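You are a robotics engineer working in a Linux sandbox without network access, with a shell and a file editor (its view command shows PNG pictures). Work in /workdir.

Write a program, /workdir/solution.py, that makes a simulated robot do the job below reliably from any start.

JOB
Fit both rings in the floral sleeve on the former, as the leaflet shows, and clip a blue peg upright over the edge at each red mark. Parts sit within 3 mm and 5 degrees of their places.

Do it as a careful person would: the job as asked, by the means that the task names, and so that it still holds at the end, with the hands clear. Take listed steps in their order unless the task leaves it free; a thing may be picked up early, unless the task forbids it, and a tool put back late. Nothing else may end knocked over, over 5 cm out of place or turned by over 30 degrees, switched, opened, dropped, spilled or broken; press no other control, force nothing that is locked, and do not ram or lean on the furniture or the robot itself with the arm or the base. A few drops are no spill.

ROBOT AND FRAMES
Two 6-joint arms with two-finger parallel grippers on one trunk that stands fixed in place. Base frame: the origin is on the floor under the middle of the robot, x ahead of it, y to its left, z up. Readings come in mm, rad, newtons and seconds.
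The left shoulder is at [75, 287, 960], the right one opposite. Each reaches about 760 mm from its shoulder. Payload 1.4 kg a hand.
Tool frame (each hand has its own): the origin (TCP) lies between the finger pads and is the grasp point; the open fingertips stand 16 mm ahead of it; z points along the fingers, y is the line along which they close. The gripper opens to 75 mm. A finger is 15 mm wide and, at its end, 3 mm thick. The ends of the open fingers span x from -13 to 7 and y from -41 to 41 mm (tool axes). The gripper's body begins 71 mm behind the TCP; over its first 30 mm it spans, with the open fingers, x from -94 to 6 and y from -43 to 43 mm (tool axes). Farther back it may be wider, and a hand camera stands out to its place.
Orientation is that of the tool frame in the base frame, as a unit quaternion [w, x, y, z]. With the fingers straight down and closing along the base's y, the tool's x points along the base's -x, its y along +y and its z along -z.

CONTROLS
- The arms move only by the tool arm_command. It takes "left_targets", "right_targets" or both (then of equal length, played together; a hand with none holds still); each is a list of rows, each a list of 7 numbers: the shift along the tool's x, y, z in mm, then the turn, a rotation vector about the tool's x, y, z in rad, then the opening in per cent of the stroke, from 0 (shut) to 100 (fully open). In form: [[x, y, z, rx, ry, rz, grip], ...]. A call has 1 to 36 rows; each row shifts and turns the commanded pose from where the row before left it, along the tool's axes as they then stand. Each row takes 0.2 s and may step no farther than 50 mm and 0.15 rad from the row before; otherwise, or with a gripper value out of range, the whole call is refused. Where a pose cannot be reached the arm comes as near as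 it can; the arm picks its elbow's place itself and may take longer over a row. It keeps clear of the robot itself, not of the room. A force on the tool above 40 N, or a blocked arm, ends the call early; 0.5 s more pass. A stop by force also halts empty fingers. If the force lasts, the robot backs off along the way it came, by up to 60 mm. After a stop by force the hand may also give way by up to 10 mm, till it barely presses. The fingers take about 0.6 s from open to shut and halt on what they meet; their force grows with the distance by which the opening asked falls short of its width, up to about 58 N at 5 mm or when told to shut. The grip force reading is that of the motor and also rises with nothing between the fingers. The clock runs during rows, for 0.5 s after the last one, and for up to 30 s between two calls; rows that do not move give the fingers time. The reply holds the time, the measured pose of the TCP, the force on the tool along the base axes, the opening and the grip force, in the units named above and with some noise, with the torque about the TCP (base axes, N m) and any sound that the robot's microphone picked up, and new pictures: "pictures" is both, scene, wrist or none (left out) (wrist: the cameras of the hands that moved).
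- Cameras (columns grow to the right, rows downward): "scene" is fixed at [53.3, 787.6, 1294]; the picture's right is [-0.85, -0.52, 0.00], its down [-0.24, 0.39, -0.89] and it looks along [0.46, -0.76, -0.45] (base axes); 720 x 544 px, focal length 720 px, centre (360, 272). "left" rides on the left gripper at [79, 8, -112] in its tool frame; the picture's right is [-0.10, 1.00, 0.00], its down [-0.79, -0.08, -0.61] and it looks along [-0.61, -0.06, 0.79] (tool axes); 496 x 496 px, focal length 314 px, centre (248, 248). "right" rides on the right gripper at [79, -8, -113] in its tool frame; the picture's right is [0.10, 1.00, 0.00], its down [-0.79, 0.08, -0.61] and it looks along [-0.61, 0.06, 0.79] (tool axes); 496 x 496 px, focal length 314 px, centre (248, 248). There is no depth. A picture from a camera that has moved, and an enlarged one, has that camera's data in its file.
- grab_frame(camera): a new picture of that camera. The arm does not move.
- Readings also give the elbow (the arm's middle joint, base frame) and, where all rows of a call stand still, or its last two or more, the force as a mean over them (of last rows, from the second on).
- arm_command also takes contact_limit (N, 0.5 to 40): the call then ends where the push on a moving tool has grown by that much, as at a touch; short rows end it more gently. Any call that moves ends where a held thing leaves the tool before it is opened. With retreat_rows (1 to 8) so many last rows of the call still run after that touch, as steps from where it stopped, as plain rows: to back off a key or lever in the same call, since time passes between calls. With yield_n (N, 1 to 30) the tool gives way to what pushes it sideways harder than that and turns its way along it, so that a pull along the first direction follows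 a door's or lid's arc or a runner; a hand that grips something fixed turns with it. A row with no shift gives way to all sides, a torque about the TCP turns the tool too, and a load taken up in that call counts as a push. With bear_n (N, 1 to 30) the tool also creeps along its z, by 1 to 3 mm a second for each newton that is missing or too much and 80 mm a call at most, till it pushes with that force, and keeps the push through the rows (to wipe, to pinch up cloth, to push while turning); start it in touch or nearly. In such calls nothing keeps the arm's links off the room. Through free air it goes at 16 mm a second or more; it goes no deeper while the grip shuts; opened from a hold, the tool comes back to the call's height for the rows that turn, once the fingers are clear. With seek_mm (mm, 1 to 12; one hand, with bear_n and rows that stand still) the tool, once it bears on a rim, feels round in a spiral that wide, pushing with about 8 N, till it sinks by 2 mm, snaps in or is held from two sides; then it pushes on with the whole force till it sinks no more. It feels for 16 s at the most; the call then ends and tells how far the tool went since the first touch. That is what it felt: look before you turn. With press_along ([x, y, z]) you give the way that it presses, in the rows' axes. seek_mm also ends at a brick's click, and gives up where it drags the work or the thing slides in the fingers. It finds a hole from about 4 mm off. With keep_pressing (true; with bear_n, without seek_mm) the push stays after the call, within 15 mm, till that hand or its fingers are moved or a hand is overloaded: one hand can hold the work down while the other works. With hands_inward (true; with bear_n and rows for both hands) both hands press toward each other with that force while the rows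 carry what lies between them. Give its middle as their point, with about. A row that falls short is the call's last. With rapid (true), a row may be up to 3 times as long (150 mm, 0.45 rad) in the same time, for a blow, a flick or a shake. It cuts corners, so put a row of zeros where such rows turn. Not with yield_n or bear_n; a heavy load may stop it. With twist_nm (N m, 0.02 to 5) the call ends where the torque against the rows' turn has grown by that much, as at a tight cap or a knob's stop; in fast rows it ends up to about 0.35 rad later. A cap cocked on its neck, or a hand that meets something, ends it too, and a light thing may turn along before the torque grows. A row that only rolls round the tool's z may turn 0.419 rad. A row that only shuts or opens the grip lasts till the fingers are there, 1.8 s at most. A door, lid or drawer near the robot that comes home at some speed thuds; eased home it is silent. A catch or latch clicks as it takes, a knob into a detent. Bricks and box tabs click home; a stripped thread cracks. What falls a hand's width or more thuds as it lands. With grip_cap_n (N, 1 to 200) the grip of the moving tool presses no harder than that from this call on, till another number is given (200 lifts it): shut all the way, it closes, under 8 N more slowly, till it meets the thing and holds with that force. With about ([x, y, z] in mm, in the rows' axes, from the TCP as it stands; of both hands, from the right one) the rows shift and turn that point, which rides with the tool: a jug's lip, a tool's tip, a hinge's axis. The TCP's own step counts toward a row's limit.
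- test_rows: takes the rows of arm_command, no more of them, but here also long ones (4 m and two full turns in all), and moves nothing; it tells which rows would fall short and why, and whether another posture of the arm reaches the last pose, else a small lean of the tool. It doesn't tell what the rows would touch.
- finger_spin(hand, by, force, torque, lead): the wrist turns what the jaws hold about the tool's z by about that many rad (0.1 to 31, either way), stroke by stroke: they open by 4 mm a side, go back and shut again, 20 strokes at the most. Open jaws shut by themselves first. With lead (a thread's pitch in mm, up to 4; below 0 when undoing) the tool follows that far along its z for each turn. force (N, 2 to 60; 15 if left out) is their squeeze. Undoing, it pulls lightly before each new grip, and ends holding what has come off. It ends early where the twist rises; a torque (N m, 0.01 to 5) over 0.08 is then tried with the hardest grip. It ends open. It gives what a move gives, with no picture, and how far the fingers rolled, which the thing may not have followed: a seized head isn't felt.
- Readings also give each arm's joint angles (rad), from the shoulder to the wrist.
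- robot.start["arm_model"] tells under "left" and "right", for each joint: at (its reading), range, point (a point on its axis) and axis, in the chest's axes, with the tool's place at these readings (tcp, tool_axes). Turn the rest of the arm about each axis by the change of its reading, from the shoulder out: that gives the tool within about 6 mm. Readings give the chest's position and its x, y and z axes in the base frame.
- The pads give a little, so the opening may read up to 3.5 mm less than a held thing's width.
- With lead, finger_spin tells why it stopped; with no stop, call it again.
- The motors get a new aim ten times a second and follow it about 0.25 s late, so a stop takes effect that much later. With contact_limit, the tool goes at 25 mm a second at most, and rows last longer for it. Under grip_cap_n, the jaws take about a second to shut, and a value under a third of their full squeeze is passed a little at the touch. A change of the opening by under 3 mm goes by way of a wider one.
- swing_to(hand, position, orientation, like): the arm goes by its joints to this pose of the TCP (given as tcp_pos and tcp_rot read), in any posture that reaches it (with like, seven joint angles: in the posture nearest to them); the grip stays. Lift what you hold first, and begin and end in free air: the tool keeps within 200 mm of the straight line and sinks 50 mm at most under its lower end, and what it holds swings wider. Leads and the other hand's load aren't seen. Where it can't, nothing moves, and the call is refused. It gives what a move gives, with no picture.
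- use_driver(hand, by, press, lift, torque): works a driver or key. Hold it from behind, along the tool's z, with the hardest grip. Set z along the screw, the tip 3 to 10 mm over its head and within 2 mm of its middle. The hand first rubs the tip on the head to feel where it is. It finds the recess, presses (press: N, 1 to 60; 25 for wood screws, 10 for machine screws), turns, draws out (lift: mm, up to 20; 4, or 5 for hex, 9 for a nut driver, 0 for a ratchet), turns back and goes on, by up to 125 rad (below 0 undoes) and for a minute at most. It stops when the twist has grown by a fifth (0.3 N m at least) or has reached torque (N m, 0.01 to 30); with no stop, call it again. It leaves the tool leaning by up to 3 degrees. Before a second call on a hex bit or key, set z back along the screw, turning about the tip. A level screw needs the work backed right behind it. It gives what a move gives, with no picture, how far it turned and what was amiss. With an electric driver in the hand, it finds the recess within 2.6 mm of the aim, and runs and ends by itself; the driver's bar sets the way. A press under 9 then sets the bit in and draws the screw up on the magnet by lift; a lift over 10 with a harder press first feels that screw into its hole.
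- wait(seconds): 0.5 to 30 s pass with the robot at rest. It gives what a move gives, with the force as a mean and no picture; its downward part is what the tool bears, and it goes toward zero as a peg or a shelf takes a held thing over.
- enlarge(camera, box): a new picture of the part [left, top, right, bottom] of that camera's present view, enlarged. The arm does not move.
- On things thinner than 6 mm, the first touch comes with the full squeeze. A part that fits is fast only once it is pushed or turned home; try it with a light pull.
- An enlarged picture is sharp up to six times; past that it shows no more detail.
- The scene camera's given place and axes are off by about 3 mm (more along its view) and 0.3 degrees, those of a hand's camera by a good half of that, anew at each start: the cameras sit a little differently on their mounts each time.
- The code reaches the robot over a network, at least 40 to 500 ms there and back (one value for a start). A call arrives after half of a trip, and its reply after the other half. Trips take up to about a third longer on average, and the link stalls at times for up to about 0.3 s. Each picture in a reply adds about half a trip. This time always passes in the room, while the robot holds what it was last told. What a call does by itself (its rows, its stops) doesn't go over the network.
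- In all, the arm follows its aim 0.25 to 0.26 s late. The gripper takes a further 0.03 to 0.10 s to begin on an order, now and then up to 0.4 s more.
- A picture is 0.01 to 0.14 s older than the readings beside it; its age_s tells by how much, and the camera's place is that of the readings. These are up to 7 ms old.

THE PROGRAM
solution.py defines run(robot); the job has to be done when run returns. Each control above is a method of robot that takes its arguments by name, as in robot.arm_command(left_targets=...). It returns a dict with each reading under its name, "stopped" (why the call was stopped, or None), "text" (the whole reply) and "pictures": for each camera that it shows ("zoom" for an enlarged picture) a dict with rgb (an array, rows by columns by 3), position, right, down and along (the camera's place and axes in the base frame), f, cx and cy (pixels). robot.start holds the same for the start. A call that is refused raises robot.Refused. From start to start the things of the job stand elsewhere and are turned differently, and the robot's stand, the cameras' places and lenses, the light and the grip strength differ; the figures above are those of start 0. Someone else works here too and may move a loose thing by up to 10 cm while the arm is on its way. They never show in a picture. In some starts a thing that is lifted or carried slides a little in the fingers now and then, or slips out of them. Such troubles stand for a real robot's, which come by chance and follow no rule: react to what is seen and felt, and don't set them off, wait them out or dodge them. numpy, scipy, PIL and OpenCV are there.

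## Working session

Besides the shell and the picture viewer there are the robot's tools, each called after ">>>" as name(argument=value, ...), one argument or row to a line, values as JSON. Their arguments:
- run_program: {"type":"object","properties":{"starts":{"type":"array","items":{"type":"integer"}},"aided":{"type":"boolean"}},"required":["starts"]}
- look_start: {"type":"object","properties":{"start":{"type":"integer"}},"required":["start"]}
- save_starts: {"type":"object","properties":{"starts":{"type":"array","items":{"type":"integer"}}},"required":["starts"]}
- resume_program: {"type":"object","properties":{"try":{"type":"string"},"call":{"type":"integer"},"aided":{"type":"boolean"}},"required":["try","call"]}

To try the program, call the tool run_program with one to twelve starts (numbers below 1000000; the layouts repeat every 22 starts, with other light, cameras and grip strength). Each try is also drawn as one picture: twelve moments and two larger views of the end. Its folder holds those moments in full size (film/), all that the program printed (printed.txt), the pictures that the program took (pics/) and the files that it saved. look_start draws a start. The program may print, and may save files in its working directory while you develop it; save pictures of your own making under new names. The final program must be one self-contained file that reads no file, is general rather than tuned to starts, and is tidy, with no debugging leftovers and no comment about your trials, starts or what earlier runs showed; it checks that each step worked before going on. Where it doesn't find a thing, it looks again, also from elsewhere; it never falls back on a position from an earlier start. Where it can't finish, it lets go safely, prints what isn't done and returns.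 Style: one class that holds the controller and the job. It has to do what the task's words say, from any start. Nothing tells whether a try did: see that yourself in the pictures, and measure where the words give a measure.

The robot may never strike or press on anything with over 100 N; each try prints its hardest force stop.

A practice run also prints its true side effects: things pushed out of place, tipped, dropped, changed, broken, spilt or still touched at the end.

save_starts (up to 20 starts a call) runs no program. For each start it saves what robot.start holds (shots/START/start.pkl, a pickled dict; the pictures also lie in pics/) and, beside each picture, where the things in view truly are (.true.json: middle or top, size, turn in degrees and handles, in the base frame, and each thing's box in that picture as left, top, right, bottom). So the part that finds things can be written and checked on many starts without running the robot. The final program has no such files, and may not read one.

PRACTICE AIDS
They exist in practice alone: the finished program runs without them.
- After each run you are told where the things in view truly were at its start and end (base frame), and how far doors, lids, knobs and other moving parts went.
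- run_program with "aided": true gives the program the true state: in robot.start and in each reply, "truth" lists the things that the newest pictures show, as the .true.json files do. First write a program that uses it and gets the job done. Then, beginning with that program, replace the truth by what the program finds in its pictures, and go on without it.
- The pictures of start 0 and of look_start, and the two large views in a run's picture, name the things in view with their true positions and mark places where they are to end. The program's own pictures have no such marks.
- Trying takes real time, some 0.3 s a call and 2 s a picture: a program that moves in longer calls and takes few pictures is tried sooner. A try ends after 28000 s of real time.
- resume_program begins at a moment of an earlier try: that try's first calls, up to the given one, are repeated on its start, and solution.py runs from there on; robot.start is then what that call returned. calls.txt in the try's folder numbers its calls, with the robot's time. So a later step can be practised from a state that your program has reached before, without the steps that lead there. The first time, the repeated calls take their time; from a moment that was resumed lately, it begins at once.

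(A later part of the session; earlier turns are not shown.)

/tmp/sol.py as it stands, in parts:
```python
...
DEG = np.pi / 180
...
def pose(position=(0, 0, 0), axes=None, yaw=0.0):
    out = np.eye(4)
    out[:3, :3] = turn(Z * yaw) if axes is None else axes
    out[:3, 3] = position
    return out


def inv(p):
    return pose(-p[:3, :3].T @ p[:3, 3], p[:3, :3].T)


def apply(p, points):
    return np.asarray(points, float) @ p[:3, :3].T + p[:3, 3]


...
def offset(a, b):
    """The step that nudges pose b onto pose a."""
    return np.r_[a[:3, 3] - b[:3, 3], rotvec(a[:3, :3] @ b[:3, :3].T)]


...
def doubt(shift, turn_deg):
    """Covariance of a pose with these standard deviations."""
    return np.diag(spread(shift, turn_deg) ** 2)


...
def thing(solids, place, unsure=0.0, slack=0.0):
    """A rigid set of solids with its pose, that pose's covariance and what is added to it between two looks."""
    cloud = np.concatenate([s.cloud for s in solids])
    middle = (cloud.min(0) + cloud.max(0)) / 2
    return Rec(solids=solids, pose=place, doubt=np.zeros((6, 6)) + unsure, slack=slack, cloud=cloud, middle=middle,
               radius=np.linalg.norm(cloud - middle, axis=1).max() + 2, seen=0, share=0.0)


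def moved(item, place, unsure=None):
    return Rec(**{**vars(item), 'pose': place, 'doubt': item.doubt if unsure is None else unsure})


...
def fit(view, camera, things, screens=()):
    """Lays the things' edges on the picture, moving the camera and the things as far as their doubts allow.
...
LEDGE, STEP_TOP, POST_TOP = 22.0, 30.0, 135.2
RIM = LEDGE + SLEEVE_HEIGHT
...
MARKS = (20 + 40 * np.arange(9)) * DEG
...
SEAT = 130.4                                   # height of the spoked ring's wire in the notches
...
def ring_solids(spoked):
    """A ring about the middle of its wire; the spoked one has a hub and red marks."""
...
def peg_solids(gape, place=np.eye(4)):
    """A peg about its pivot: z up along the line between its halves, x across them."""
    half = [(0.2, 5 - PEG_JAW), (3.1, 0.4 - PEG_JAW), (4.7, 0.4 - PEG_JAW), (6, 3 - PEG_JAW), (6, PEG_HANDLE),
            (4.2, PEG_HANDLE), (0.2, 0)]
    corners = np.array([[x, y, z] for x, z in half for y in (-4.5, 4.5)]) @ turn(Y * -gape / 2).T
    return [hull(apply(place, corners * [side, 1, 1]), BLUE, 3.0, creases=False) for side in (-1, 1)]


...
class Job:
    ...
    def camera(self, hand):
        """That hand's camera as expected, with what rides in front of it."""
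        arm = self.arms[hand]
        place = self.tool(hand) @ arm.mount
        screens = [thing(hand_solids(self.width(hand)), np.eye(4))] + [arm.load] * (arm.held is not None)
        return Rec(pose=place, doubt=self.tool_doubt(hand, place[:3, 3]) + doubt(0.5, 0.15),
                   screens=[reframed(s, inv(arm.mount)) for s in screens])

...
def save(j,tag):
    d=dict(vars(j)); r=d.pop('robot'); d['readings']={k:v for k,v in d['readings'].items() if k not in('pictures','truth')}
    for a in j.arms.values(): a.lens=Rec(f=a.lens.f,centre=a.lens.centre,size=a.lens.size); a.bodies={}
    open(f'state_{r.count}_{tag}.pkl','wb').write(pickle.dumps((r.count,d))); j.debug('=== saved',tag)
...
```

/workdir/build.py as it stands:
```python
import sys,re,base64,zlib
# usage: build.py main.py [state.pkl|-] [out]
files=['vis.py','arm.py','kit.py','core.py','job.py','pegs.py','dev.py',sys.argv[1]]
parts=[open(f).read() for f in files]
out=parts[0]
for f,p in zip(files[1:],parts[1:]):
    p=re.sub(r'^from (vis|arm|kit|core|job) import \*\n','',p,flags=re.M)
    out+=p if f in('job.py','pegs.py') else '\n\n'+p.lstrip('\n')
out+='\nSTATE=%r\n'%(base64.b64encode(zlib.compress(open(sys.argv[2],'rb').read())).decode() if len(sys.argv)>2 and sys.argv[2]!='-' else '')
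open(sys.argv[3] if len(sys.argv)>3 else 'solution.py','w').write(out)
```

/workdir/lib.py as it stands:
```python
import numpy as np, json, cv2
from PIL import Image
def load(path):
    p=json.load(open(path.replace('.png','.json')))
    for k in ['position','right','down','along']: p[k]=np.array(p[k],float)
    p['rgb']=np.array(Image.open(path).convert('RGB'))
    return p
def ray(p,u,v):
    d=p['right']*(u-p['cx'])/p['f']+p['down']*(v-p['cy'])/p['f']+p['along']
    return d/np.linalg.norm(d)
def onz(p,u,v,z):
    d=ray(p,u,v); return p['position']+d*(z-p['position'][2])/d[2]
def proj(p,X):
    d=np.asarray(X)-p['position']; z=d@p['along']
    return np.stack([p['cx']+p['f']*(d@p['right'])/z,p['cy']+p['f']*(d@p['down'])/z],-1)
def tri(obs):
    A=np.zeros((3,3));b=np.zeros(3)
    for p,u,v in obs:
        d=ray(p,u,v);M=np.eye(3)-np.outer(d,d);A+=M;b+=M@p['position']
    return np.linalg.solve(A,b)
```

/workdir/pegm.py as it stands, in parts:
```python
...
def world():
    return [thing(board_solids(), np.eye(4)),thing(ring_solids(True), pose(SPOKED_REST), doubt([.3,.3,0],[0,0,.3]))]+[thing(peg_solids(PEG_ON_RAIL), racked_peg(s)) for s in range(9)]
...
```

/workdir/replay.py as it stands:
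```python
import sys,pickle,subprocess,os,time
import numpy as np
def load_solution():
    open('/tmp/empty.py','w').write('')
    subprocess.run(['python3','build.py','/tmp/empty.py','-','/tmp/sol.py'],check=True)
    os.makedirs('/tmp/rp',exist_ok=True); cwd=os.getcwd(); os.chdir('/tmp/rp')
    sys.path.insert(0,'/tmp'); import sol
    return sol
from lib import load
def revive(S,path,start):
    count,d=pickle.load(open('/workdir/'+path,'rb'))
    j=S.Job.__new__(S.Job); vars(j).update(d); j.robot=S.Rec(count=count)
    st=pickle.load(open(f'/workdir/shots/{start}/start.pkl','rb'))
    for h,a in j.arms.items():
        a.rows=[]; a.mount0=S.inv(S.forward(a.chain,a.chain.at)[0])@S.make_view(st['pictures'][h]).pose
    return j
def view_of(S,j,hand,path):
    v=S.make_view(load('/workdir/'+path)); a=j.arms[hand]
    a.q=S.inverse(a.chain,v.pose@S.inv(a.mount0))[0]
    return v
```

View /tmp/m.png

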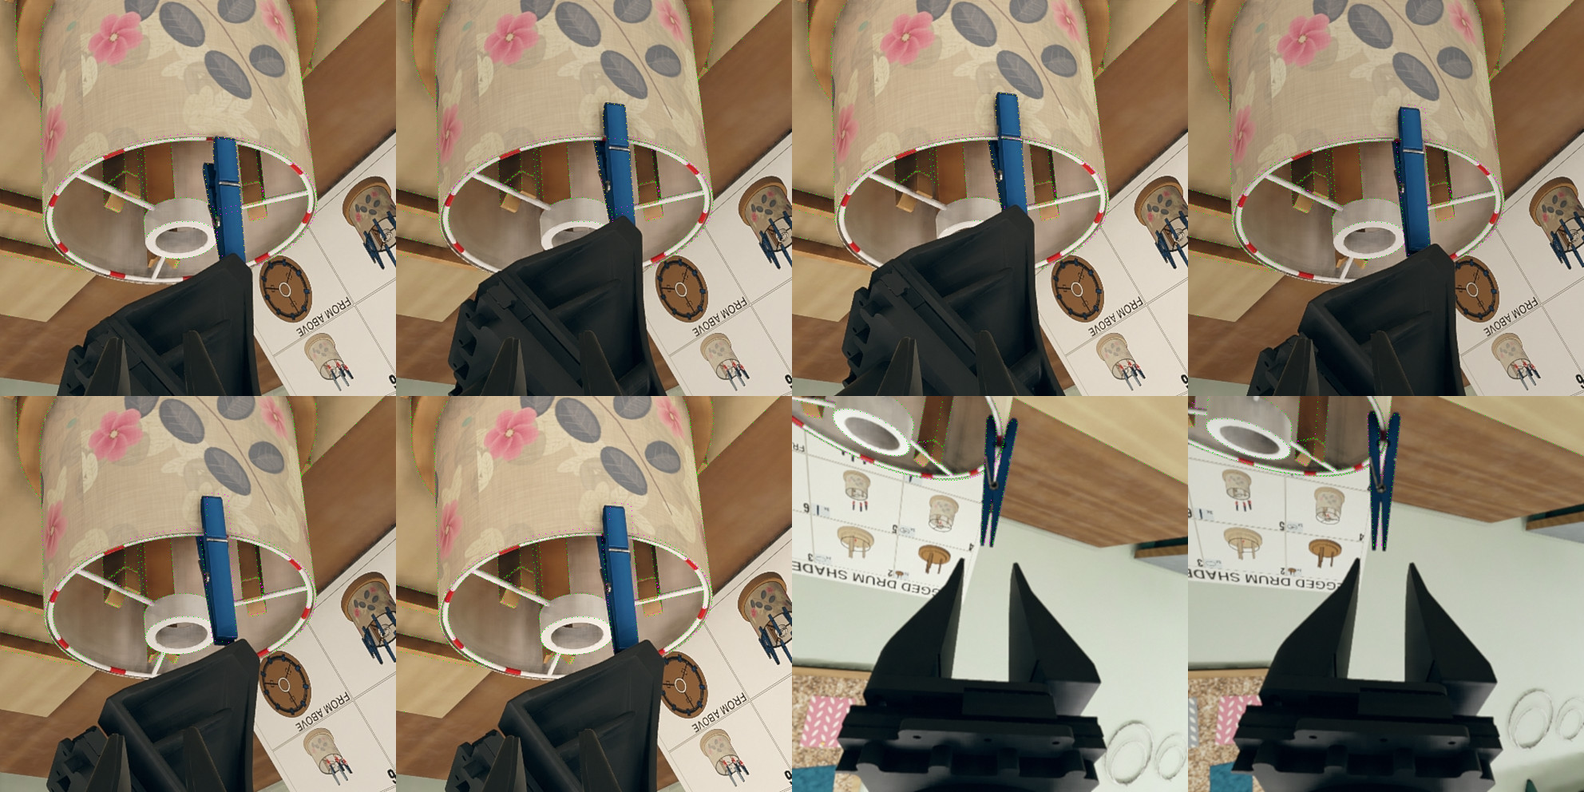

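```bash
cd /workdir && cat > mm.py <<'E'
import sys,glob
from PIL import Image,ImageDraw
# usage: mm.py run cols scale numbers...   -> /tmp/m.png
run,cols,sc=sys.argv[1],int(sys.argv[2]),float(sys.argv[3])
fs=[glob.glob(f'/workdir/runs/{run}/L{int(n):03d}_*.jpg')[0] for n in sys.argv[4:]]
ims=[Image.open(f).convert('RGB') for f in fs]
ims=[i.resize((int(i.width*sc),int(i.height*sc)),Image.LANCZOS) for i in ims]
w=max(i.width for i in ims);h=max(i.height for i in ims)
m=Image.new('RGB',(w*cols,h*((len(ims)+cols-1)//cols)))
for k,i in enumerate(ims):
    ImageDraw.Draw(i).text((3,3),fs[k][-10:-4],fill=(255,255,0)); m.paste(i,((k%cols)*w,(k//cols)*h))
m.save('/tmp/m.png')
E
python3 mm.py 018_start4 4 0.8 83 94 96 98 103 104 112 114 116 117 119 120; sed -n 322,345p runs/018_start4/log.txt | cut -c1-140
```

```text
[302 t465] turned former [-1.67  1.89 -0.  ] 169.72 169.65
[302 t465] placed spoked [-0.26 -0.26  1.44] 2.36 390 0.74
[302 t465] placed sleeve [1.08 1.13 0.86] 1.73 232 0.88
[302 t465] === saved turn_former
[302 t465] ##### clip_peg right 7
[302 t465] fetch right 5 52.0 -80.0
[304 t476]   L113r sc0.69 [-0.1 -2.  -0.2][-0.1  0.  -0.2] board:152/0.88
[308 t482]    settled 3 [ 1.1  1.  -0.6] [ 0.   0.2 -0. ]
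[309 t484] grip 6.5 58.0
[312 t492]   L114r sc0.60 [ 0.5 -0.7 -0.4][ 0.1  0.1 -0.2] board:32/1.00 former:78/0.77 sleeve:64/0.91 spoked:331/0.68
[312 t492]   L114r sc0.57 [1.5 1.4 0.4][ 3.2 -1.1 -0.1] load:67/0.78
[313 t492]   L115l sc0.65 [ 0.2  0.2 -0.3][0.  0.  0.1] board:86/0.99 former:237/0.90 sleeve:207/0.89 spoked:453/0.72
[313 t492]   L115l sc0.72 [-0.1  0.  -0.1][-0.4  0.8  0.4] load:45/0.89
[317 t499]    settled 3 [-0.4  0.3 -2.2] [ 0.6 -0.3  0. ]
[318 t499]   L116r sc0.58 [ 0.2  0.1 -0.2][0.1 0.  0. ] board:32/1.00 former:91/0.76 sleeve:72/0.79 spoked:355/0.70
[318 t499]   L116r sc0.56 [ 0.2 -0.1 -0.1][-0.1 -0.1 -0.1] load:67/0.79
[319 t499]   L117l sc0.67 [ 0.2  0.2 -0.3][0. 0. 0.] board:71/0.99 former:223/0.91 sleeve:172/0.94 spoked:369/0.71
[319 t499]   L117l sc0.78 [ 0.   0.1 -0.1][-0.1  0.2  0.3] load:43/0.95
[319 t499] peg error [ 0.51 -0.01  1.86] [-0.54  0.48  0.32]
[321 t504]   L118l sc0.68 [ 0.2  0.2 -0.2][0. 0. 0.] board:43/1.00 former:189/0.93 sleeve:157/0.94 spoked:275/0.69
[321 t504]   L118l sc0.77 [ 0.1  0.  -0.1][-0.   0.   0.4] load:44/0.95
[321 t504] peg seat [-0.82  0.35  4.86] [-0.97  0.67  0.51]
[323 t507]    settled 2 [ 0.3 -1.2  2.4] [ 0.9 -0.2  0. ]
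[324 t507]   L119l sc0.67 [ 0.3  0.1 -0.1][0. 0. 0.] board:33/1.00 former:156/0.89 sleeve:150/0.92 spoked:228/0.68
```

View /tmp/m.png

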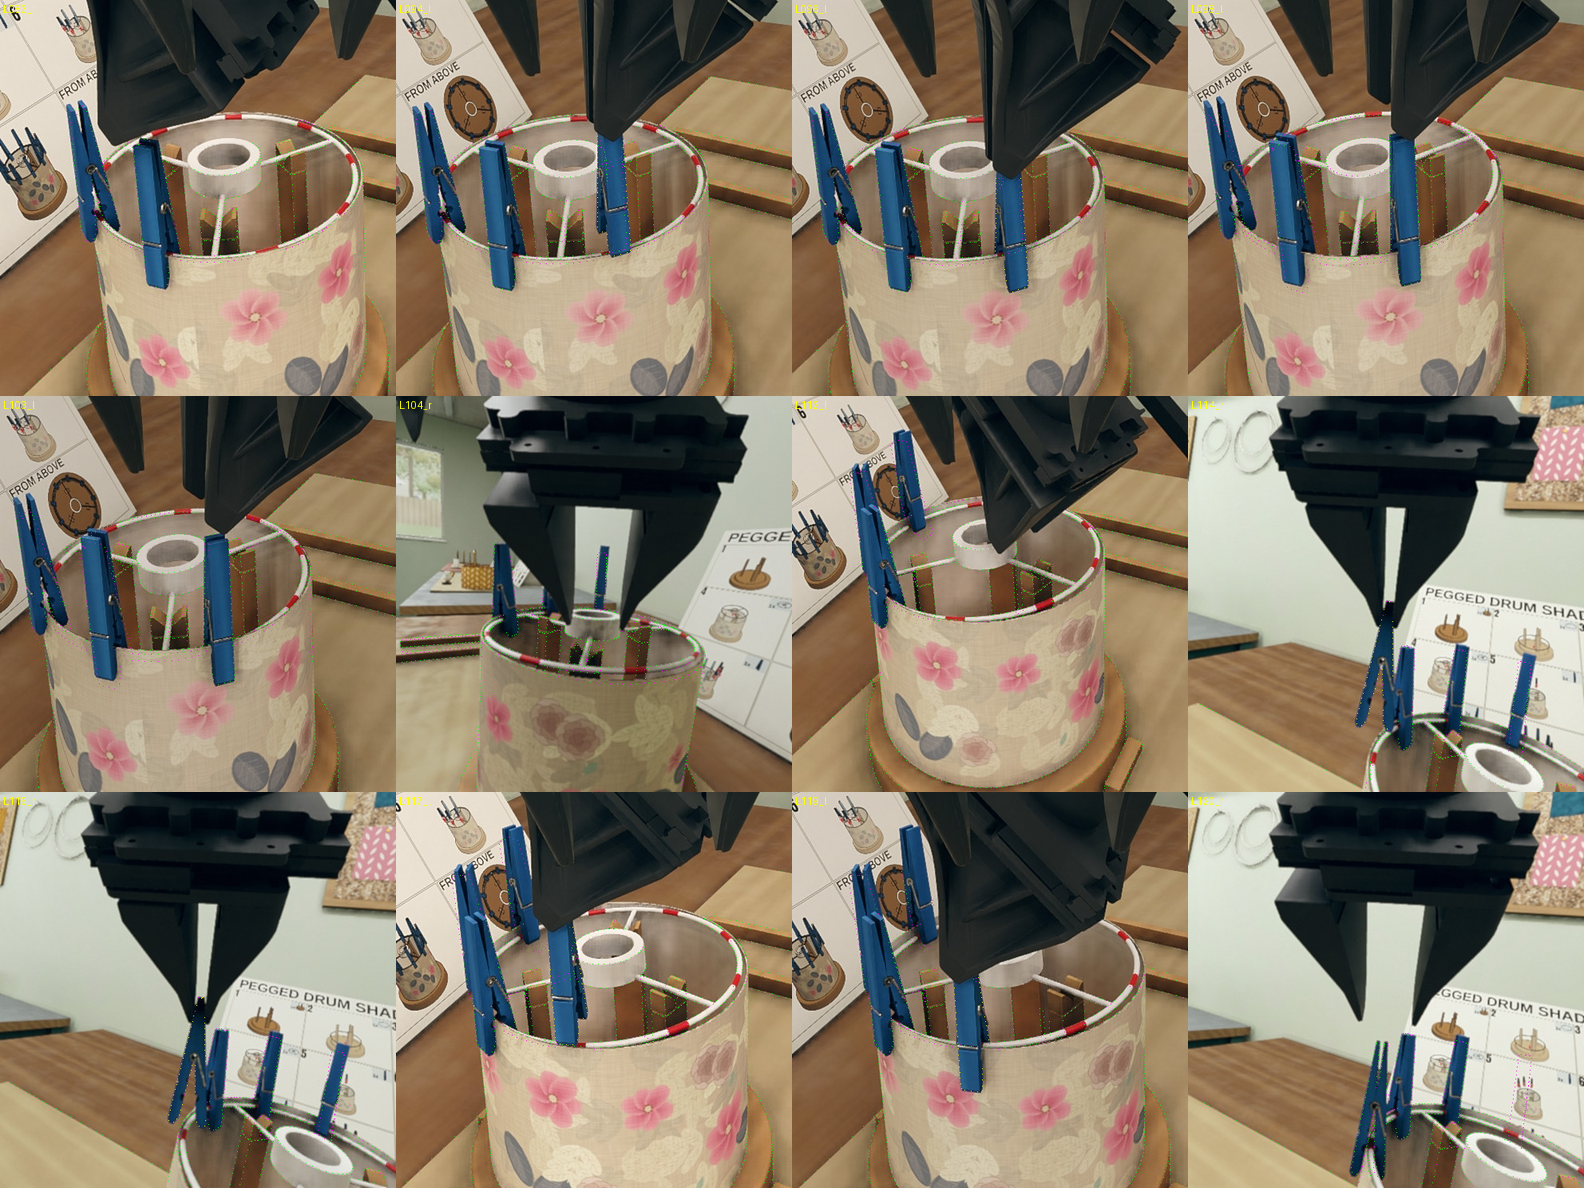

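```bash
cd /workdir && cat > creep.py <<'E'
from replay import *
S=load_solution(); from sol import *
import glob,re
run,start=sys.argv[1],int(sys.argv[2])
R=f'runs/{run}'
states=sorted((int(re.search(r'state_(\d+)_',f).group(1)),f) for f in glob.glob(f'/workdir/{R}/state_*'))
log=open(f'/workdir/{R}/log.txt').read()
T={int(a):(int(b),h) for a,b,h in re.findall(r'\[(\d+) t(\d+)\]   L\d+([lr])',log)}
zooms=sorted(int(f[-12:-9]) for f in glob.glob(f'/workdir/{R}/pics/*_zoom.png'))
pegs={}; last=0
for n,f in states:
    if 'peg' not in f and 'turn' not in f: last=n; continue
    j=revive(S,f[9:],start)
    ring=j.world['spoked']
    for k in [k for k in zooms if last<k<=n]:
        t,h=T[k]; hand='left' if h=='l' else 'right'
        v=view_of(S,j,hand,f'{R}/pics/{k:03d}_zoom.png')
        things={'board':j.world['board'],'former':moved(j.world['former'],j.world['former'].pose,doubt([.7,.7,0],[0,0,.7])),
          'sleeve':moved(j.world['sleeve'],j.world['sleeve'].pose,doubt([1.5,1.5,2],[1,1,0])),'spoked':thing(ring_solids(True),ring.pose,doubt(1,1))}
        for m,p in j.clipped.items():
            if m in pegs or k==n: things[m]=thing(peg_solids(10.5*DEG),ring.pose@pegs.get(m,p),doubt(1.2,2))
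        cam=j.camera(hand); cam.doubt=cam.doubt+doubt(1,0.3)
        r=fit(v,cam,list(things.values()),[]); o=dict(zip(things,r.things))
        fo=o['former'].pose
        def tilt(p): return (fo[:3,:3].T@p[:3,2])[:2]/DEG
        s=f"{k:3d} t{t} {h} sl {apply(inv(fo),o['sleeve'].pose[:3,3])-Z*LEDGE} {tilt(o['sleeve'].pose).round(1)} {o['sleeve'].share:.2f} ring z{o['spoked'].pose[2,3]-SEAT:.1f} {tilt(o['spoked'].pose).round(1)} {o['spoked'].share:.2f}"
        for m in j.clipped:
            if m in o and o[m].share>.7 and o[m].seen>30:
                pegs[m]=inv(ring.pose)@o[m].pose
                e=offset(inv(fo@pose(yaw=MARKS[m])@pose([74.6,0,RIM+25]))@o[m].pose,np.eye(4))
                s+=f" |{m}: z{e[2]:.1f} r{e[0]:.1f} out{e[4]/DEG:.0f}"
            elif m in o and m not in pegs: pegs[m]=j.clipped[m]
        print(s,flush=True)
    last=n
E
(OMP_NUM_THREADS=1 python3 creep.py 018_start0 0 > /tmp/c0.txt 2>&1 &); sleep 2; OMP_NUM_THREADS=1 python3 creep.py 018_start4 4 > /tmp/c4.txt 2>&1; sleep 5; cut -c1-230 /tmp/c0.txt
```

```text
Traceback (most recent call last):
  File "/workdir/creep.py", line 16, in <module>
    t,h=T[k]; hand='left' if h=='l' else 'right'
        ~^^^
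KeyError: 129
```

```bash
cd /workdir && ls runs/018_start0/pics | grep png | sed -n 30,60p | tr '\n' ' '; sed -n 125,142p runs/018_start0/calls.txt | cut -c1-150; cat lib.py | head -20
```

```text
087_zoom.png 092_zoom.png 097_zoom.png 102_zoom.png 106_zoom.png 109_left.png 111_right.png 114_right.png 116_right.png 123_right.png 124_zoom.png 129_zoom.png 133_zoom.png 138_zoom.png 142_zoom.png 148_zoom.png 151_zoom.png 155_right.png 165_zoom.png 168_right.png 174_right.png 175_zoom.png 179_right.png 180_zoom.png 182_right.png 183_zoom.png 186_zoom.png 188_zoom.png 191_right.png 192_zoom.png 196_left.png 125 173.9 s arm_command
126 175.4 s arm_command
127 175.8 s enlarge
128 179.5 s arm_command
129 182.4 s arm_command
130 182.7 s grab_frame
131 184.9 s arm_command
132 186.1 s arm_command
133 187.8 s arm_command
134 188.8 s arm_command
135 190.1 s arm_command
136 193.6 s arm_command
137 194.8 s arm_command
138 196.2 s arm_command
139 196.6 s enlarge
140 204.0 s arm_command
141 204.3 s grab_frame
142 206.4 s arm_command
import numpy as np, json, cv2
from PIL import Image
def load(path):
    p=json.load(open(path.replace('.png','.json')))
    for k in ['position','right','down','along']: p[k]=np.array(p[k],float)
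    p['rgb']=np.array(Image.open(path).convert('RGB'))
    return p
def ray(p,u,v):
    d=p['right']*(u-p['cx'])/p['f']+p['down']*(v-p['cy'])/p['f']+p['along']
    return d/np.linalg.norm(d)
def onz(p,u,v,z):
    d=ray(p,u,v); return p['position']+d*(z-p['position'][2])/d[2]
def proj(p,X):
    d=np.asarray(X)-p['position']; z=d@p['along']
    return np.stack([p['cx']+p['f']*(d@p['right'])/z,p['cy']+p['f']*(d@p['down'])/z],-1)
def tri(obs):
    A=np.zeros((3,3));b=np.zeros(3)
    for p,u,v in obs:
        d=ray(p,u,v);M=np.eye(3)-np.outer(d,d);A+=M;b+=M@p['position']
    return np.linalg.solve(A,b)
```

```bash
cd /workdir && python3 - <<'E'
s=open('creep.py').read()
s=s.replace("pegs={}; last=0","calls=[int(l.split()[0]) for l in open(f'/workdir/{R}/calls.txt') if 'enlarge' in l]; P=dict(zip(calls,zooms)); zooms=calls\npegs={}; last=0")
s=s.replace("{k:03d}_zoom.png')\n        things","{P[k]:03d}_zoom.png')\n        things")
open('creep.py','w').write(s)
E
(OMP_NUM_THREADS=1 python3 creep.py 018_start0 0 > /tmp/c0.txt 2>&1 &); sleep 2; OMP_NUM_THREADS=1 python3 creep.py 018_start4 4 > /tmp/c4.txt 2>&1; sleep 5; cut -c1-230 /tmp/c0.txt
```

```text
139 t196 l sl [-0.16 -0.01 -1.18] [ 1.  -0.1] 0.90 ring z0.1 [ 0. -0.] 0.79
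147 t216 l sl [-0.91 -0.11  0.78] [ 0.5 -0. ] 0.91 ring z0.2 [-0. -0.] 0.77
152 t222 l sl [-0.97 -0.1   0.8 ] [0.5 0. ] 0.91 ring z0.2 [-0. -0.] 0.76
155 t225 l sl [-0.93  0.09 -0.98] [ 1.1 -0.2] 0.88 ring z0.2 [-0.  0.] 0.77
157 t229 l sl [-0.71  0.02 -0.9 ] [ 1.  -0.3] 0.88 ring z0.2 [-0.  0.] 0.66
159 t231 l sl [-0.92  0.01  0.75] [ 0.5 -0.1] 0.90 ring z0.2 [-0.1  0. ] 0.67
163 t235 l sl [-0.88  0.24  0.93] [ 0.6 -0.1] 0.90 ring z0.3 [-0.1 -0. ] 0.76 |4: z0.5 r-0.4 out5
173 t258 r sl [ 0.81 -0.04 -0.38] [-0.4  0.2] 0.91 ring z0.6 [-0.1 -0. ] 0.89 |4: z0.8 r-0.2 out5
184 t278 r sl [ 1.5   0.24 -0.6 ] [-0.2 -0.1] 0.90 ring z0.3 [-0.  -0.1] 0.87 |4: z1.1 r-0.2 out5
187 t282 r sl [ 1.51  0.23 -0.6 ] [-0.2 -0.1] 0.92 ring z0.3 [-0.  -0.1] 0.86 |4: z1.3 r-0.1 out6
190 t285 r sl [ 1.45  0.21 -0.61] [-0.2 -0.1] 0.91 ring z0.3 [-0.1 -0. ] 0.88 |4: z1.3 r-0.1 out7
192 t289 r sl [ 1.65  0.03 -0.81] [-0.3 -0.1] 0.94 ring z0.4 [-0.3 -0. ] 0.88 |4: z1.1 r-0.2 out8
196 t292 r sl [ 1.5   0.43 -0.64] [-0.3 -0.1] 0.91 ring z0.3 [-0.1 -0. ] 0.90 |4: z1.1 r-0.1 out9 |5: z-0.9 r-0.8 out5
207 t320 l sl [-0.1  -1.37  1.27] [0.1 0.4] 0.91 ring z0.4 [-0.2  0. ] 0.82 |4: z0.4 r-0.6 out4 |5: z-1.4 r-0.9 out6
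213 t327 l sl [ 0.13 -1.09 -0.52] [0.2 1. ] 0.86 ring z0.5 [-0.5 -0. ] 0.78 |4: z1.5 r-0.2 out5 |5: z-1.4 r-0.7 out7
218 t332 l sl [ 0.17 -1.34  1.01] [0.  0.5] 0.89 ring z0.4 [-0.5  0. ] 0.78 |4: z2.1 r-0.2 out5 |5: z-1.2 r-0.4 out7
220 t336 l sl [ 0.1  -1.28 -0.38] [0.2 1. ] 0.88 ring z0.4 [-0.5 -0. ] 0.69 |4: z2.3 r-0.1 out5 |5: z-1.1 r-0.2 out7
223 t339 l sl [ 0.2  -1.   -0.63] [0.2 1. ] 0.85 ring z0.4 [-0.5  0. ] 0.72 |4: z2.4 r-0.2 out5 |5: z-0.9 r-0.1 out7
227 t343 l sl [-0.43 -1.21 -0.51] [0.7 0.9] 0.87 ring z0.4 [-0.3 -0. ] 0.81 |4: z2.5 r0.1 out5 |5: z-0.7 r-0.0 out7 |6: z-0.4 r-0.4 out5
240 t364 l sl [ 1.13 -0.76  1.43] [-0.1  0.3] 0.91 ring z-0.2 [-0.  -0.2] 0.89 |4: z-0.1 r1.1 out3 |5: z-0.8 r-0.6 out5 |6: z-1.0 r-1.4 out5
249 t384 l sl [ 0.97 -0.6   1.28] [-0.1  0.3] 0.93 ring z-0.1 [-0.1 -0.1] 0.83 |4: z0.0 r0.7 out3 |5: z-0.1 r-0.6 out5 |6: z-0.7 r-0.8 out6
255 t390 l sl [ 1.08 -0.79  1.28] [-0.2  0.3] 0.87 ring z0.0 [-0.  -0.1] 0.74 |4: z-0.1 r1.0 out3 |5: z0.0 r-0.5 out5 |6: z-0.8 r-0.8 out6
257 t394 l sl [ 1.02 -0.68  1.17] [-0.2  0.3] 0.86 ring z0.0 [-0.  -0.1] 0.66 |4: z-0.3 r1.2 out3 |5: z0.1 r-0.6 out5 |6: z-1.0 r-0.9 out6
260 t398 l sl [ 1.   -0.78  1.13] [-0.1  0.3] 0.86 ring z0.0 [-0.1 -0.1] 0.67 |4: z-0.5 r1.5 out3 |5: z0.1 r-0.5 out5 |6: z-1.0 r-0.9 out6
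266 t404 l sl [ 0.68 -0.28  1.34] [-0.1  0.2] 0.91 ring z-0.1 [ 0.1 -0.1] 0.84 |4: z-0.5 r2.0 out3 |5: z0.3 r-0.4 out5 |6: z-1.2 r-1.3 out6
273 t413 l sl [ 0.81 -0.33  1.06] [-0.1  0.2] 0.89 ring z-0.0 [ 0.1 -0.1] 0.65 |4: z-0.7 r2.2 out3 |5: z0.2 r-0.5 out5 |6: z-1.2 r-1.3 out6
276 t416 l sl [ 0.93 -0.51  1.3 ] [-0.1  0.2] 0.86 ring z0.0 [-0.  -0.1] 0.64 |4: z-0.8 r2.5 out3 |5: z0.2 r-0.4 out5 |6: z-1.3 r-1.3 out5
282 t422 l sl [ 0.9  -0.22  1.66] [-0.2  0.1] 0.88 ring z0.0 [ 0.1 -0.1] 0.74 |4: z-0.7 r2.9 out4 |5: z0.5 r-0.3 out5 |6: z-1.1 r-1.5 out6 |7: z-2.9 r0.9 out6
294 t448 r sl [-0.96  2.55  0.76] [ 0.9 -0.9] 0.86 ring z0.6 [-0.   0.1] 0.83 |5: z0.9 r-0.8 out5 |7: z-1.7 r1.2 out7
303 t469 r sl [ 0.89  0.55 -0.63] [ 0.1 -0.8] 0.85 ring z0.2 [-0.   0.2] 0.84 |6: z-0.2 r-1.6 out5 |7: z-1.9 r1.3 out7
307 t474 r sl [ 0.95  0.98 -0.44] [-0.  -1.3] 0.84 ring z0.3 [-0.   0.2] 0.85 |6: z-0.3 r-1.6 out6 |7: z-1.9 r1.0 out8
309 t478 r sl [ 0.98  0.52 -0.78] [ 0.1 -0.8] 0.83 ring z0.3 [-0.1  0.1] 0.83 |4: z1.1 r1.8 out4 |6: z-0.6 r-1.4 out6 |7: z-2.0 r1.0 out9
312 t481 r sl [ 0.91  0.6  -0.64] [ 0.  -0.9] 0.84 ring z0.4 [-0.1  0.1] 0.83 |4: z1.1 r1.9 out4 |6: z-0.5 r-1.3 out7 |7: z-1.9 r0.8 out10
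316 t485 r sl [-0.39  1.3   0.08] [ 1.  -0.7] 0.86 ring z0.3 [0.1 0.2] 0.83 |4: z1.5 r2.1 out4 |6: z-0.4 r-1.3 out8 |7: z-1.8 r0.6 out11 |8: z0.8 r-0.2 out5
326 t510 l sl [2.05 1.82 2.39] [-0.7 -0.5] 0.92 ring z0.1 [0.2 0.1] 0.86 |5: z0.6 r-0.4 out5 |6: z-0.6 r-0.4 out4 |8: z0.8 r-0.6 out5
329 t514 l sl [1.68 1.74 2.24] [-0.4 -0.5] 0.91 ring z0.1 [0.2 0.2] 0.84 |5: z0.6 r-0.1 out5 |6: z-0.5 r-0.2 out4 |8: z0.9 r-0.7 out5
334 t520 l sl [1.85 1.76 2.26] [-0.3 -0.5] 0.94 ring z0.1 [0.2 0.2] 0.87 |5: z0.7 r-0.1 out5 |6: z-0.5 r-0.1 out4 |8: z1.0 r-0.5 out5
336 t524 l sl [2.03 1.76 2.42] [-0.7 -0.5] 0.87 ring z0.1 [0.2 0.1] 0.75 |5: z0.9 r-0.0 out5 |6: z-0.5 r-0.1 out4 |8: z1.1 r-0.4 out5
339 t527 l sl [2.05 1.78 2.34] [-0.8 -0.5] 0.88 ring z0.0 [0.2 0.1] 0.75 |5: z1.0 r0.2 out5 |6: z-0.5 r-0.0 out4 |8: z1.1 r-0.2 out5
344 t532 l sl [1.63 1.77 2.65] [-0.5 -0.6] 0.93 ring z0.2 [0.2 0.3] 0.83 |5: z1.3 r0.5 out4 |6: z-0.0 r0.6 out3 |8: z1.5 r-0.4 out5 |0: z-0.1 r0.0 out6
355 t550 l sl [0.61 2.92 2.99] [-0.3 -0.8] 0.87 ring z0.4 [-0.1  0.6] 0.83 |6: z0.9 r1.6 out2 |7: z-3.6 r0.3 out7 |8: z1.9 r-0.4 out5 |0: z0.6 r-0.5 out5
375 t588 l sl [0.21 2.64 3.02] [-0.2 -0.8] 0.90 ring z0.4 [-0.   0.6] 0.86 |4: z3.2 r1.1 out5 |6: z1.4 r1.1 out2 |7: z-3.2 r-0.2 out7 |8: z2.4 r-0.3 out5 |0: z0.9 r0.0 out6
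378 t591 l sl [0.23 2.61 2.92] [-0.2 -0.7] 0.85 ring z0.4 [-0.1  0.5] 0.76 |6: z1.5 r0.9 out2 |7: z-3.3 r-0.3 out7 |8: z2.6 r-0.4 out5 |0: z1.1 r0.1 out6
380 t595 l sl [0.16 2.63 2.74] [ 0.1 -0.8] 0.84 ring z0.5 [0.2 0.6] 0.64 |6: z1.5 r1.0 out2 |7: z-3.6 r0.4 out8 |8: z2.0 r0.3 out5 |0: z0.7 r0.7 out6
383 t599 l sl [0.01 2.5  2.86] [ 0.2 -0.8] 0.83 ring z0.3 [0.2 0.6] 0.69 |6: z1.6 r1.2 out2 |7: z-3.7 r0.6 out8 |8: z2.0 r0.4 out5 |0: z0.8 r0.7 out6
389 t605 l sl [-0.18  2.38  3.56] [ 0.2 -0.8] 0.90 ring z0.4 [0.2 0.9] 0.90 |4: z4.4 r0.5 out4 |6: z1.9 r1.6 out1 |7: z-3.3 r1.1 out8 |8: z2.0 r0.5 out6 |0: z0.9 r0.3 out6 |1: z-0.7 r0.7 out6
403 t632 r sl [-1.32 -0.05  3.66] [ 0.3 -0. ] 0.85 ring z0.9 [-0.   0.7] 0.85 |4: z5.6 r0.4 out5 |5: z2.5 r-0.5 out7 |6: z3.6 r0.5 out4 |7: z-2.1 r0.5 out7 |8: z3.7 r0.1 out6 |1: z-0.5 r0.8 out7
413 t656 r sl [-0.14  2.77  2.34] [ 0.1 -0.3] 0.92 ring z0.6 [-0.1  0.7] 0.80 |4: z5.3 r0.1 out5 |5: z1.9 r-1.0 out7 |6: z3.3 r0.5 out5 |7: z-1.9 r0.5 out7 |1: z-0.8 r0.8 out7
418 t661 r sl [-0.35  2.9   2.37] [ 0.2 -0.3] 0.88 ring z0.6 [-0.1  0.7] 0.80 |4: z5.1 r0.1 out5 |5: z1.9 r-1.0 out7 |6: z3.3 r0.4 out5 |7: z-1.9 r0.4 out7 |1: z-0.8 r0.7 out8
423 t667 r sl [-1.06  1.61  3.06] [ 0.8 -0.5] 0.80 ring z0.5 [-0.1  0.7] 0.79 |4: z5.0 r0.1 out5 |5: z1.8 r-1.0 out7 |6: z3.2 r0.3 out5 |7: z-1.9 r0.3 out7 |1: z-0.8 r0.5 out9
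428 t672 r sl [-1.17  1.62  3.03] [ 0.9 -0.5] 0.83 ring z0.4 [-0.1  0.7] 0.80 |4: z5.0 r0.0 out5 |5: z1.9 r-0.9 out7 |6: z3.2 r0.3 out5 |7: z-2.0 r0.2 out7 |1: z-0.9 r0.3 out11
432 t676 r sl [-1.08  1.64  3.07] [ 0.9 -0.5] 0.79 ring z0.4 [-0.1  0.7] 0.79 |4: z5.0 r0.1 out5 |5: z1.9 r-0.9 out7 |6: z3.3 r0.3 out5 |7: z-2.1 r-0.0 out7 |1: z-0.9 r0.1 out12
434 t681 r sl [-0.7   2.63  2.28] [ 0.5 -0.5] 0.91 ring z0.4 [0.2 0.9] 0.81 |4: z5.3 r-0.3 out5 |5: z2.3 r-1.3 out7 |6: z3.6 r0.3 out5 |7: z-2.0 r-0.0 out7 |1: z-1.1 r-0.0 out13
437 t684 r sl [-0.43  3.15  2.29] [ 0.4 -0.7] 0.85 ring z0.5 [-0.1  0.7] 0.77 |4: z5.2 r0.0 out5 |5: z2.1 r-1.0 out7 |6: z3.3 r0.3 out5 |7: z-2.2 r-0.3 out7 |1: z-0.8 r-0.1 out13
441 t688 r sl [-1.12  1.62  3.25] [ 0.9 -0.5] 0.80 ring z0.5 [-0.1  0.8] 0.78 |4: z5.3 r-0.0 out5 |5: z2.1 r-1.0 out7 |6: z3.3 r0.2 out5 |7: z-2.3 r-0.5 out7 |1: z-0.8 r-0.3 out14
448 t698 r sl [-0.9   1.77  3.11] [ 0.7 -0.6] 0.84 ring z0.5 [-0.2  0.7] 0.76 |4: z5.1 r0.2 out5 |5: z1.9 r-0.7 out7 |6: z3.0 r0.2 out5 |7: z-2.6 r-0.6 out7 |1: z-0.5 r-0.5 out15
451 t701 r sl [-1.26  2.03  3.4 ] [ 1.  -0.7] 0.87 ring z0.5 [-0.1  0.8] 0.75 |4: z5.4 r-0.0 out5 |5: z2.2 r-1.0 out7 |6: z3.2 r0.0 out5 |7: z-2.6 r-0.7 out7 |1: z-0.3 r-0.7 out15
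457 t707 r sl [-1.27  1.99  3.69] [ 1.  -0.7] 0.88 ring z0.4 [-0.2  0.7] 0.75 |4: z5.7 r-0.2 out5 |5: z2.5 r-1.2 out7 |6: z3.3 r-0.1 out5 |7: z-2.6 r-0.9 out7 |1: z-0.0 r-0.9 out15
465 t718 r sl [-2.28  2.95  3.74] [ 0.9 -0.6] 0.88 ring z0.8 [-0.1  0.9] 0.73 |4: z6.2 r1.3 out5 |5: z2.9 r-0.3 out7 |6: z3.4 r-1.0 out5 |7: z-2.8 r-2.6 out7 |1: z0.2 r-1.1 out16
468 t721 r sl [-2.24  2.71  3.92] [ 1.  -0.8] 0.88 ring z0.5 [-0.4  0.6] 0.74 |4: z6.3 r1.0 out5 |5: z2.9 r-0.3 out7 |6: z3.3 r-0.9 out5 |7: z-3.0 r-2.4 out7 |0: z0.9 r-0.3 out4 |1: z0.4 r-1.4 out16
472 t725 r sl [-1.82  2.41  4.14] [ 0.3 -0.5] 0.90 ring z0.5 [-0.3  0.7] 0.75 |4: z6.5 r1.1 out5 |5: z3.1 r-0.5 out7 |6: z3.4 r-1.2 out5 |7: z-2.9 r-2.8 out7 |0: z0.9 r-0.3 out4 |1: z0.6 r-1.6 out16 |2: z2.3 r1.0 out6
492 t766 l sl [-3.44  4.23  5.64] [ 0.7 -1.4] 0.87 ring z0.6 [-0.3  0.8] 0.85 |4: z6.4 r0.8 out5 |5: z4.5 r0.7 out6 |6: z3.7 r0.7 out4 |0: z1.9 r0.0 out5 |2: z2.2 r1.3 out5
498 t773 l sl [-3.22  4.57  5.74] [ 0.8 -1.6] 0.80 ring z0.9 [-0.1  0.8] 0.84 |4: z6.8 r0.3 out5 |5: z5.2 r0.1 out6 |0: z1.8 r0.7 out6 |2: z2.2 r1.2 out5
502 t777 l sl [-3.24  4.54  5.74] [ 0.9 -1.5] 0.81 ring z0.8 [-0.1  0.9] 0.85 |4: z6.7 r0.1 out4 |0: z1.8 r0.7 out6 |2: z2.3 r1.2 out5
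504 t782 l sl [-3.11  4.72  5.7 ] [ 0.8 -1.6] 0.78 ring z0.7 [-0.3  0.7] 0.71 |4: z5.8 r0.0 out5 |0: z1.9 r0.6 out6 |2: z2.3 r1.2 out5
507 t785 l sl [-3.01  4.67  5.67] [ 0.8 -1.7] 0.81 ring z0.8 [-0.2  0.7] 0.77 |4: z6.2 r-0.2 out4 |0: z1.9 r0.6 out6 |2: z2.3 r1.1 out5
513 t791 l sl [-3.01  4.7   5.78] [ 0.7 -1.6] 0.83 ring z0.9 [-0.3  0.7] 0.88 |4: z5.9 r-0.3 out4 |5: z5.2 r0.1 out6 |0: z2.0 r0.7 out6 |2: z2.3 r1.2 out5
520 t800 l sl [-3.16  4.85  5.86] [ 0.7 -1.6] 0.79 ring z0.6 [-0.3  0.7] 0.76 |4: z5.5 r-0.3 out5 |0: z1.9 r0.8 out6 |2: z2.3 r1.1 out5
523 t804 l sl [-3.26  4.9   5.92] [ 0.9 -1.7] 0.80 ring z0.8 [-0.2  0.7] 0.76 |4: z5.2 r-0.7 out5 |8: z3.2 r-0.5 out6 |0: z1.9 r0.8 out6 |2: z2.5 r0.8 out4
527 t808 l sl [-3.12  4.81  5.97] [ 0.8 -1.7] 0.82 ring z0.7 [-0.2  0.7] 0.83 |4: z5.6 r-0.9 out4 |5: z5.3 r0.1 out6 |0: z2.0 r0.8 out6 |2: z2.5 r0.8 out4
535 t819 l sl [-3.14  5.22  5.85] [ 0.8 -1.9] 0.79 ring z0.7 [-0.3  0.6] 0.72 |4: z5.1 r-0.9 out5 |8: z3.4 r-0.3 out6 |0: z2.1 r0.8 out6 |2: z2.6 r0.7 out4
538 t822 l sl [-3.1   5.14  5.94] [ 0.8 -2. ] 0.79 ring z0.7 [-0.3  0.7] 0.74 |4: z4.9 r-1.2 out5 |8: z4.5 r0.3 out5 |0: z2.2 r0.8 out6 |2: z2.6 r0.5 out4
544 t828 l sl [-0.58  3.84  7.84] [-0.4 -1.6] 0.82 ring z0.2 [-0.   0.2] 0.81 |4: z5.4 r-1.2 out5 |5: z6.1 r0.9 out7 |2: z2.7 r-0.2 out6 |3: z1.4 r1.5 out6
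```

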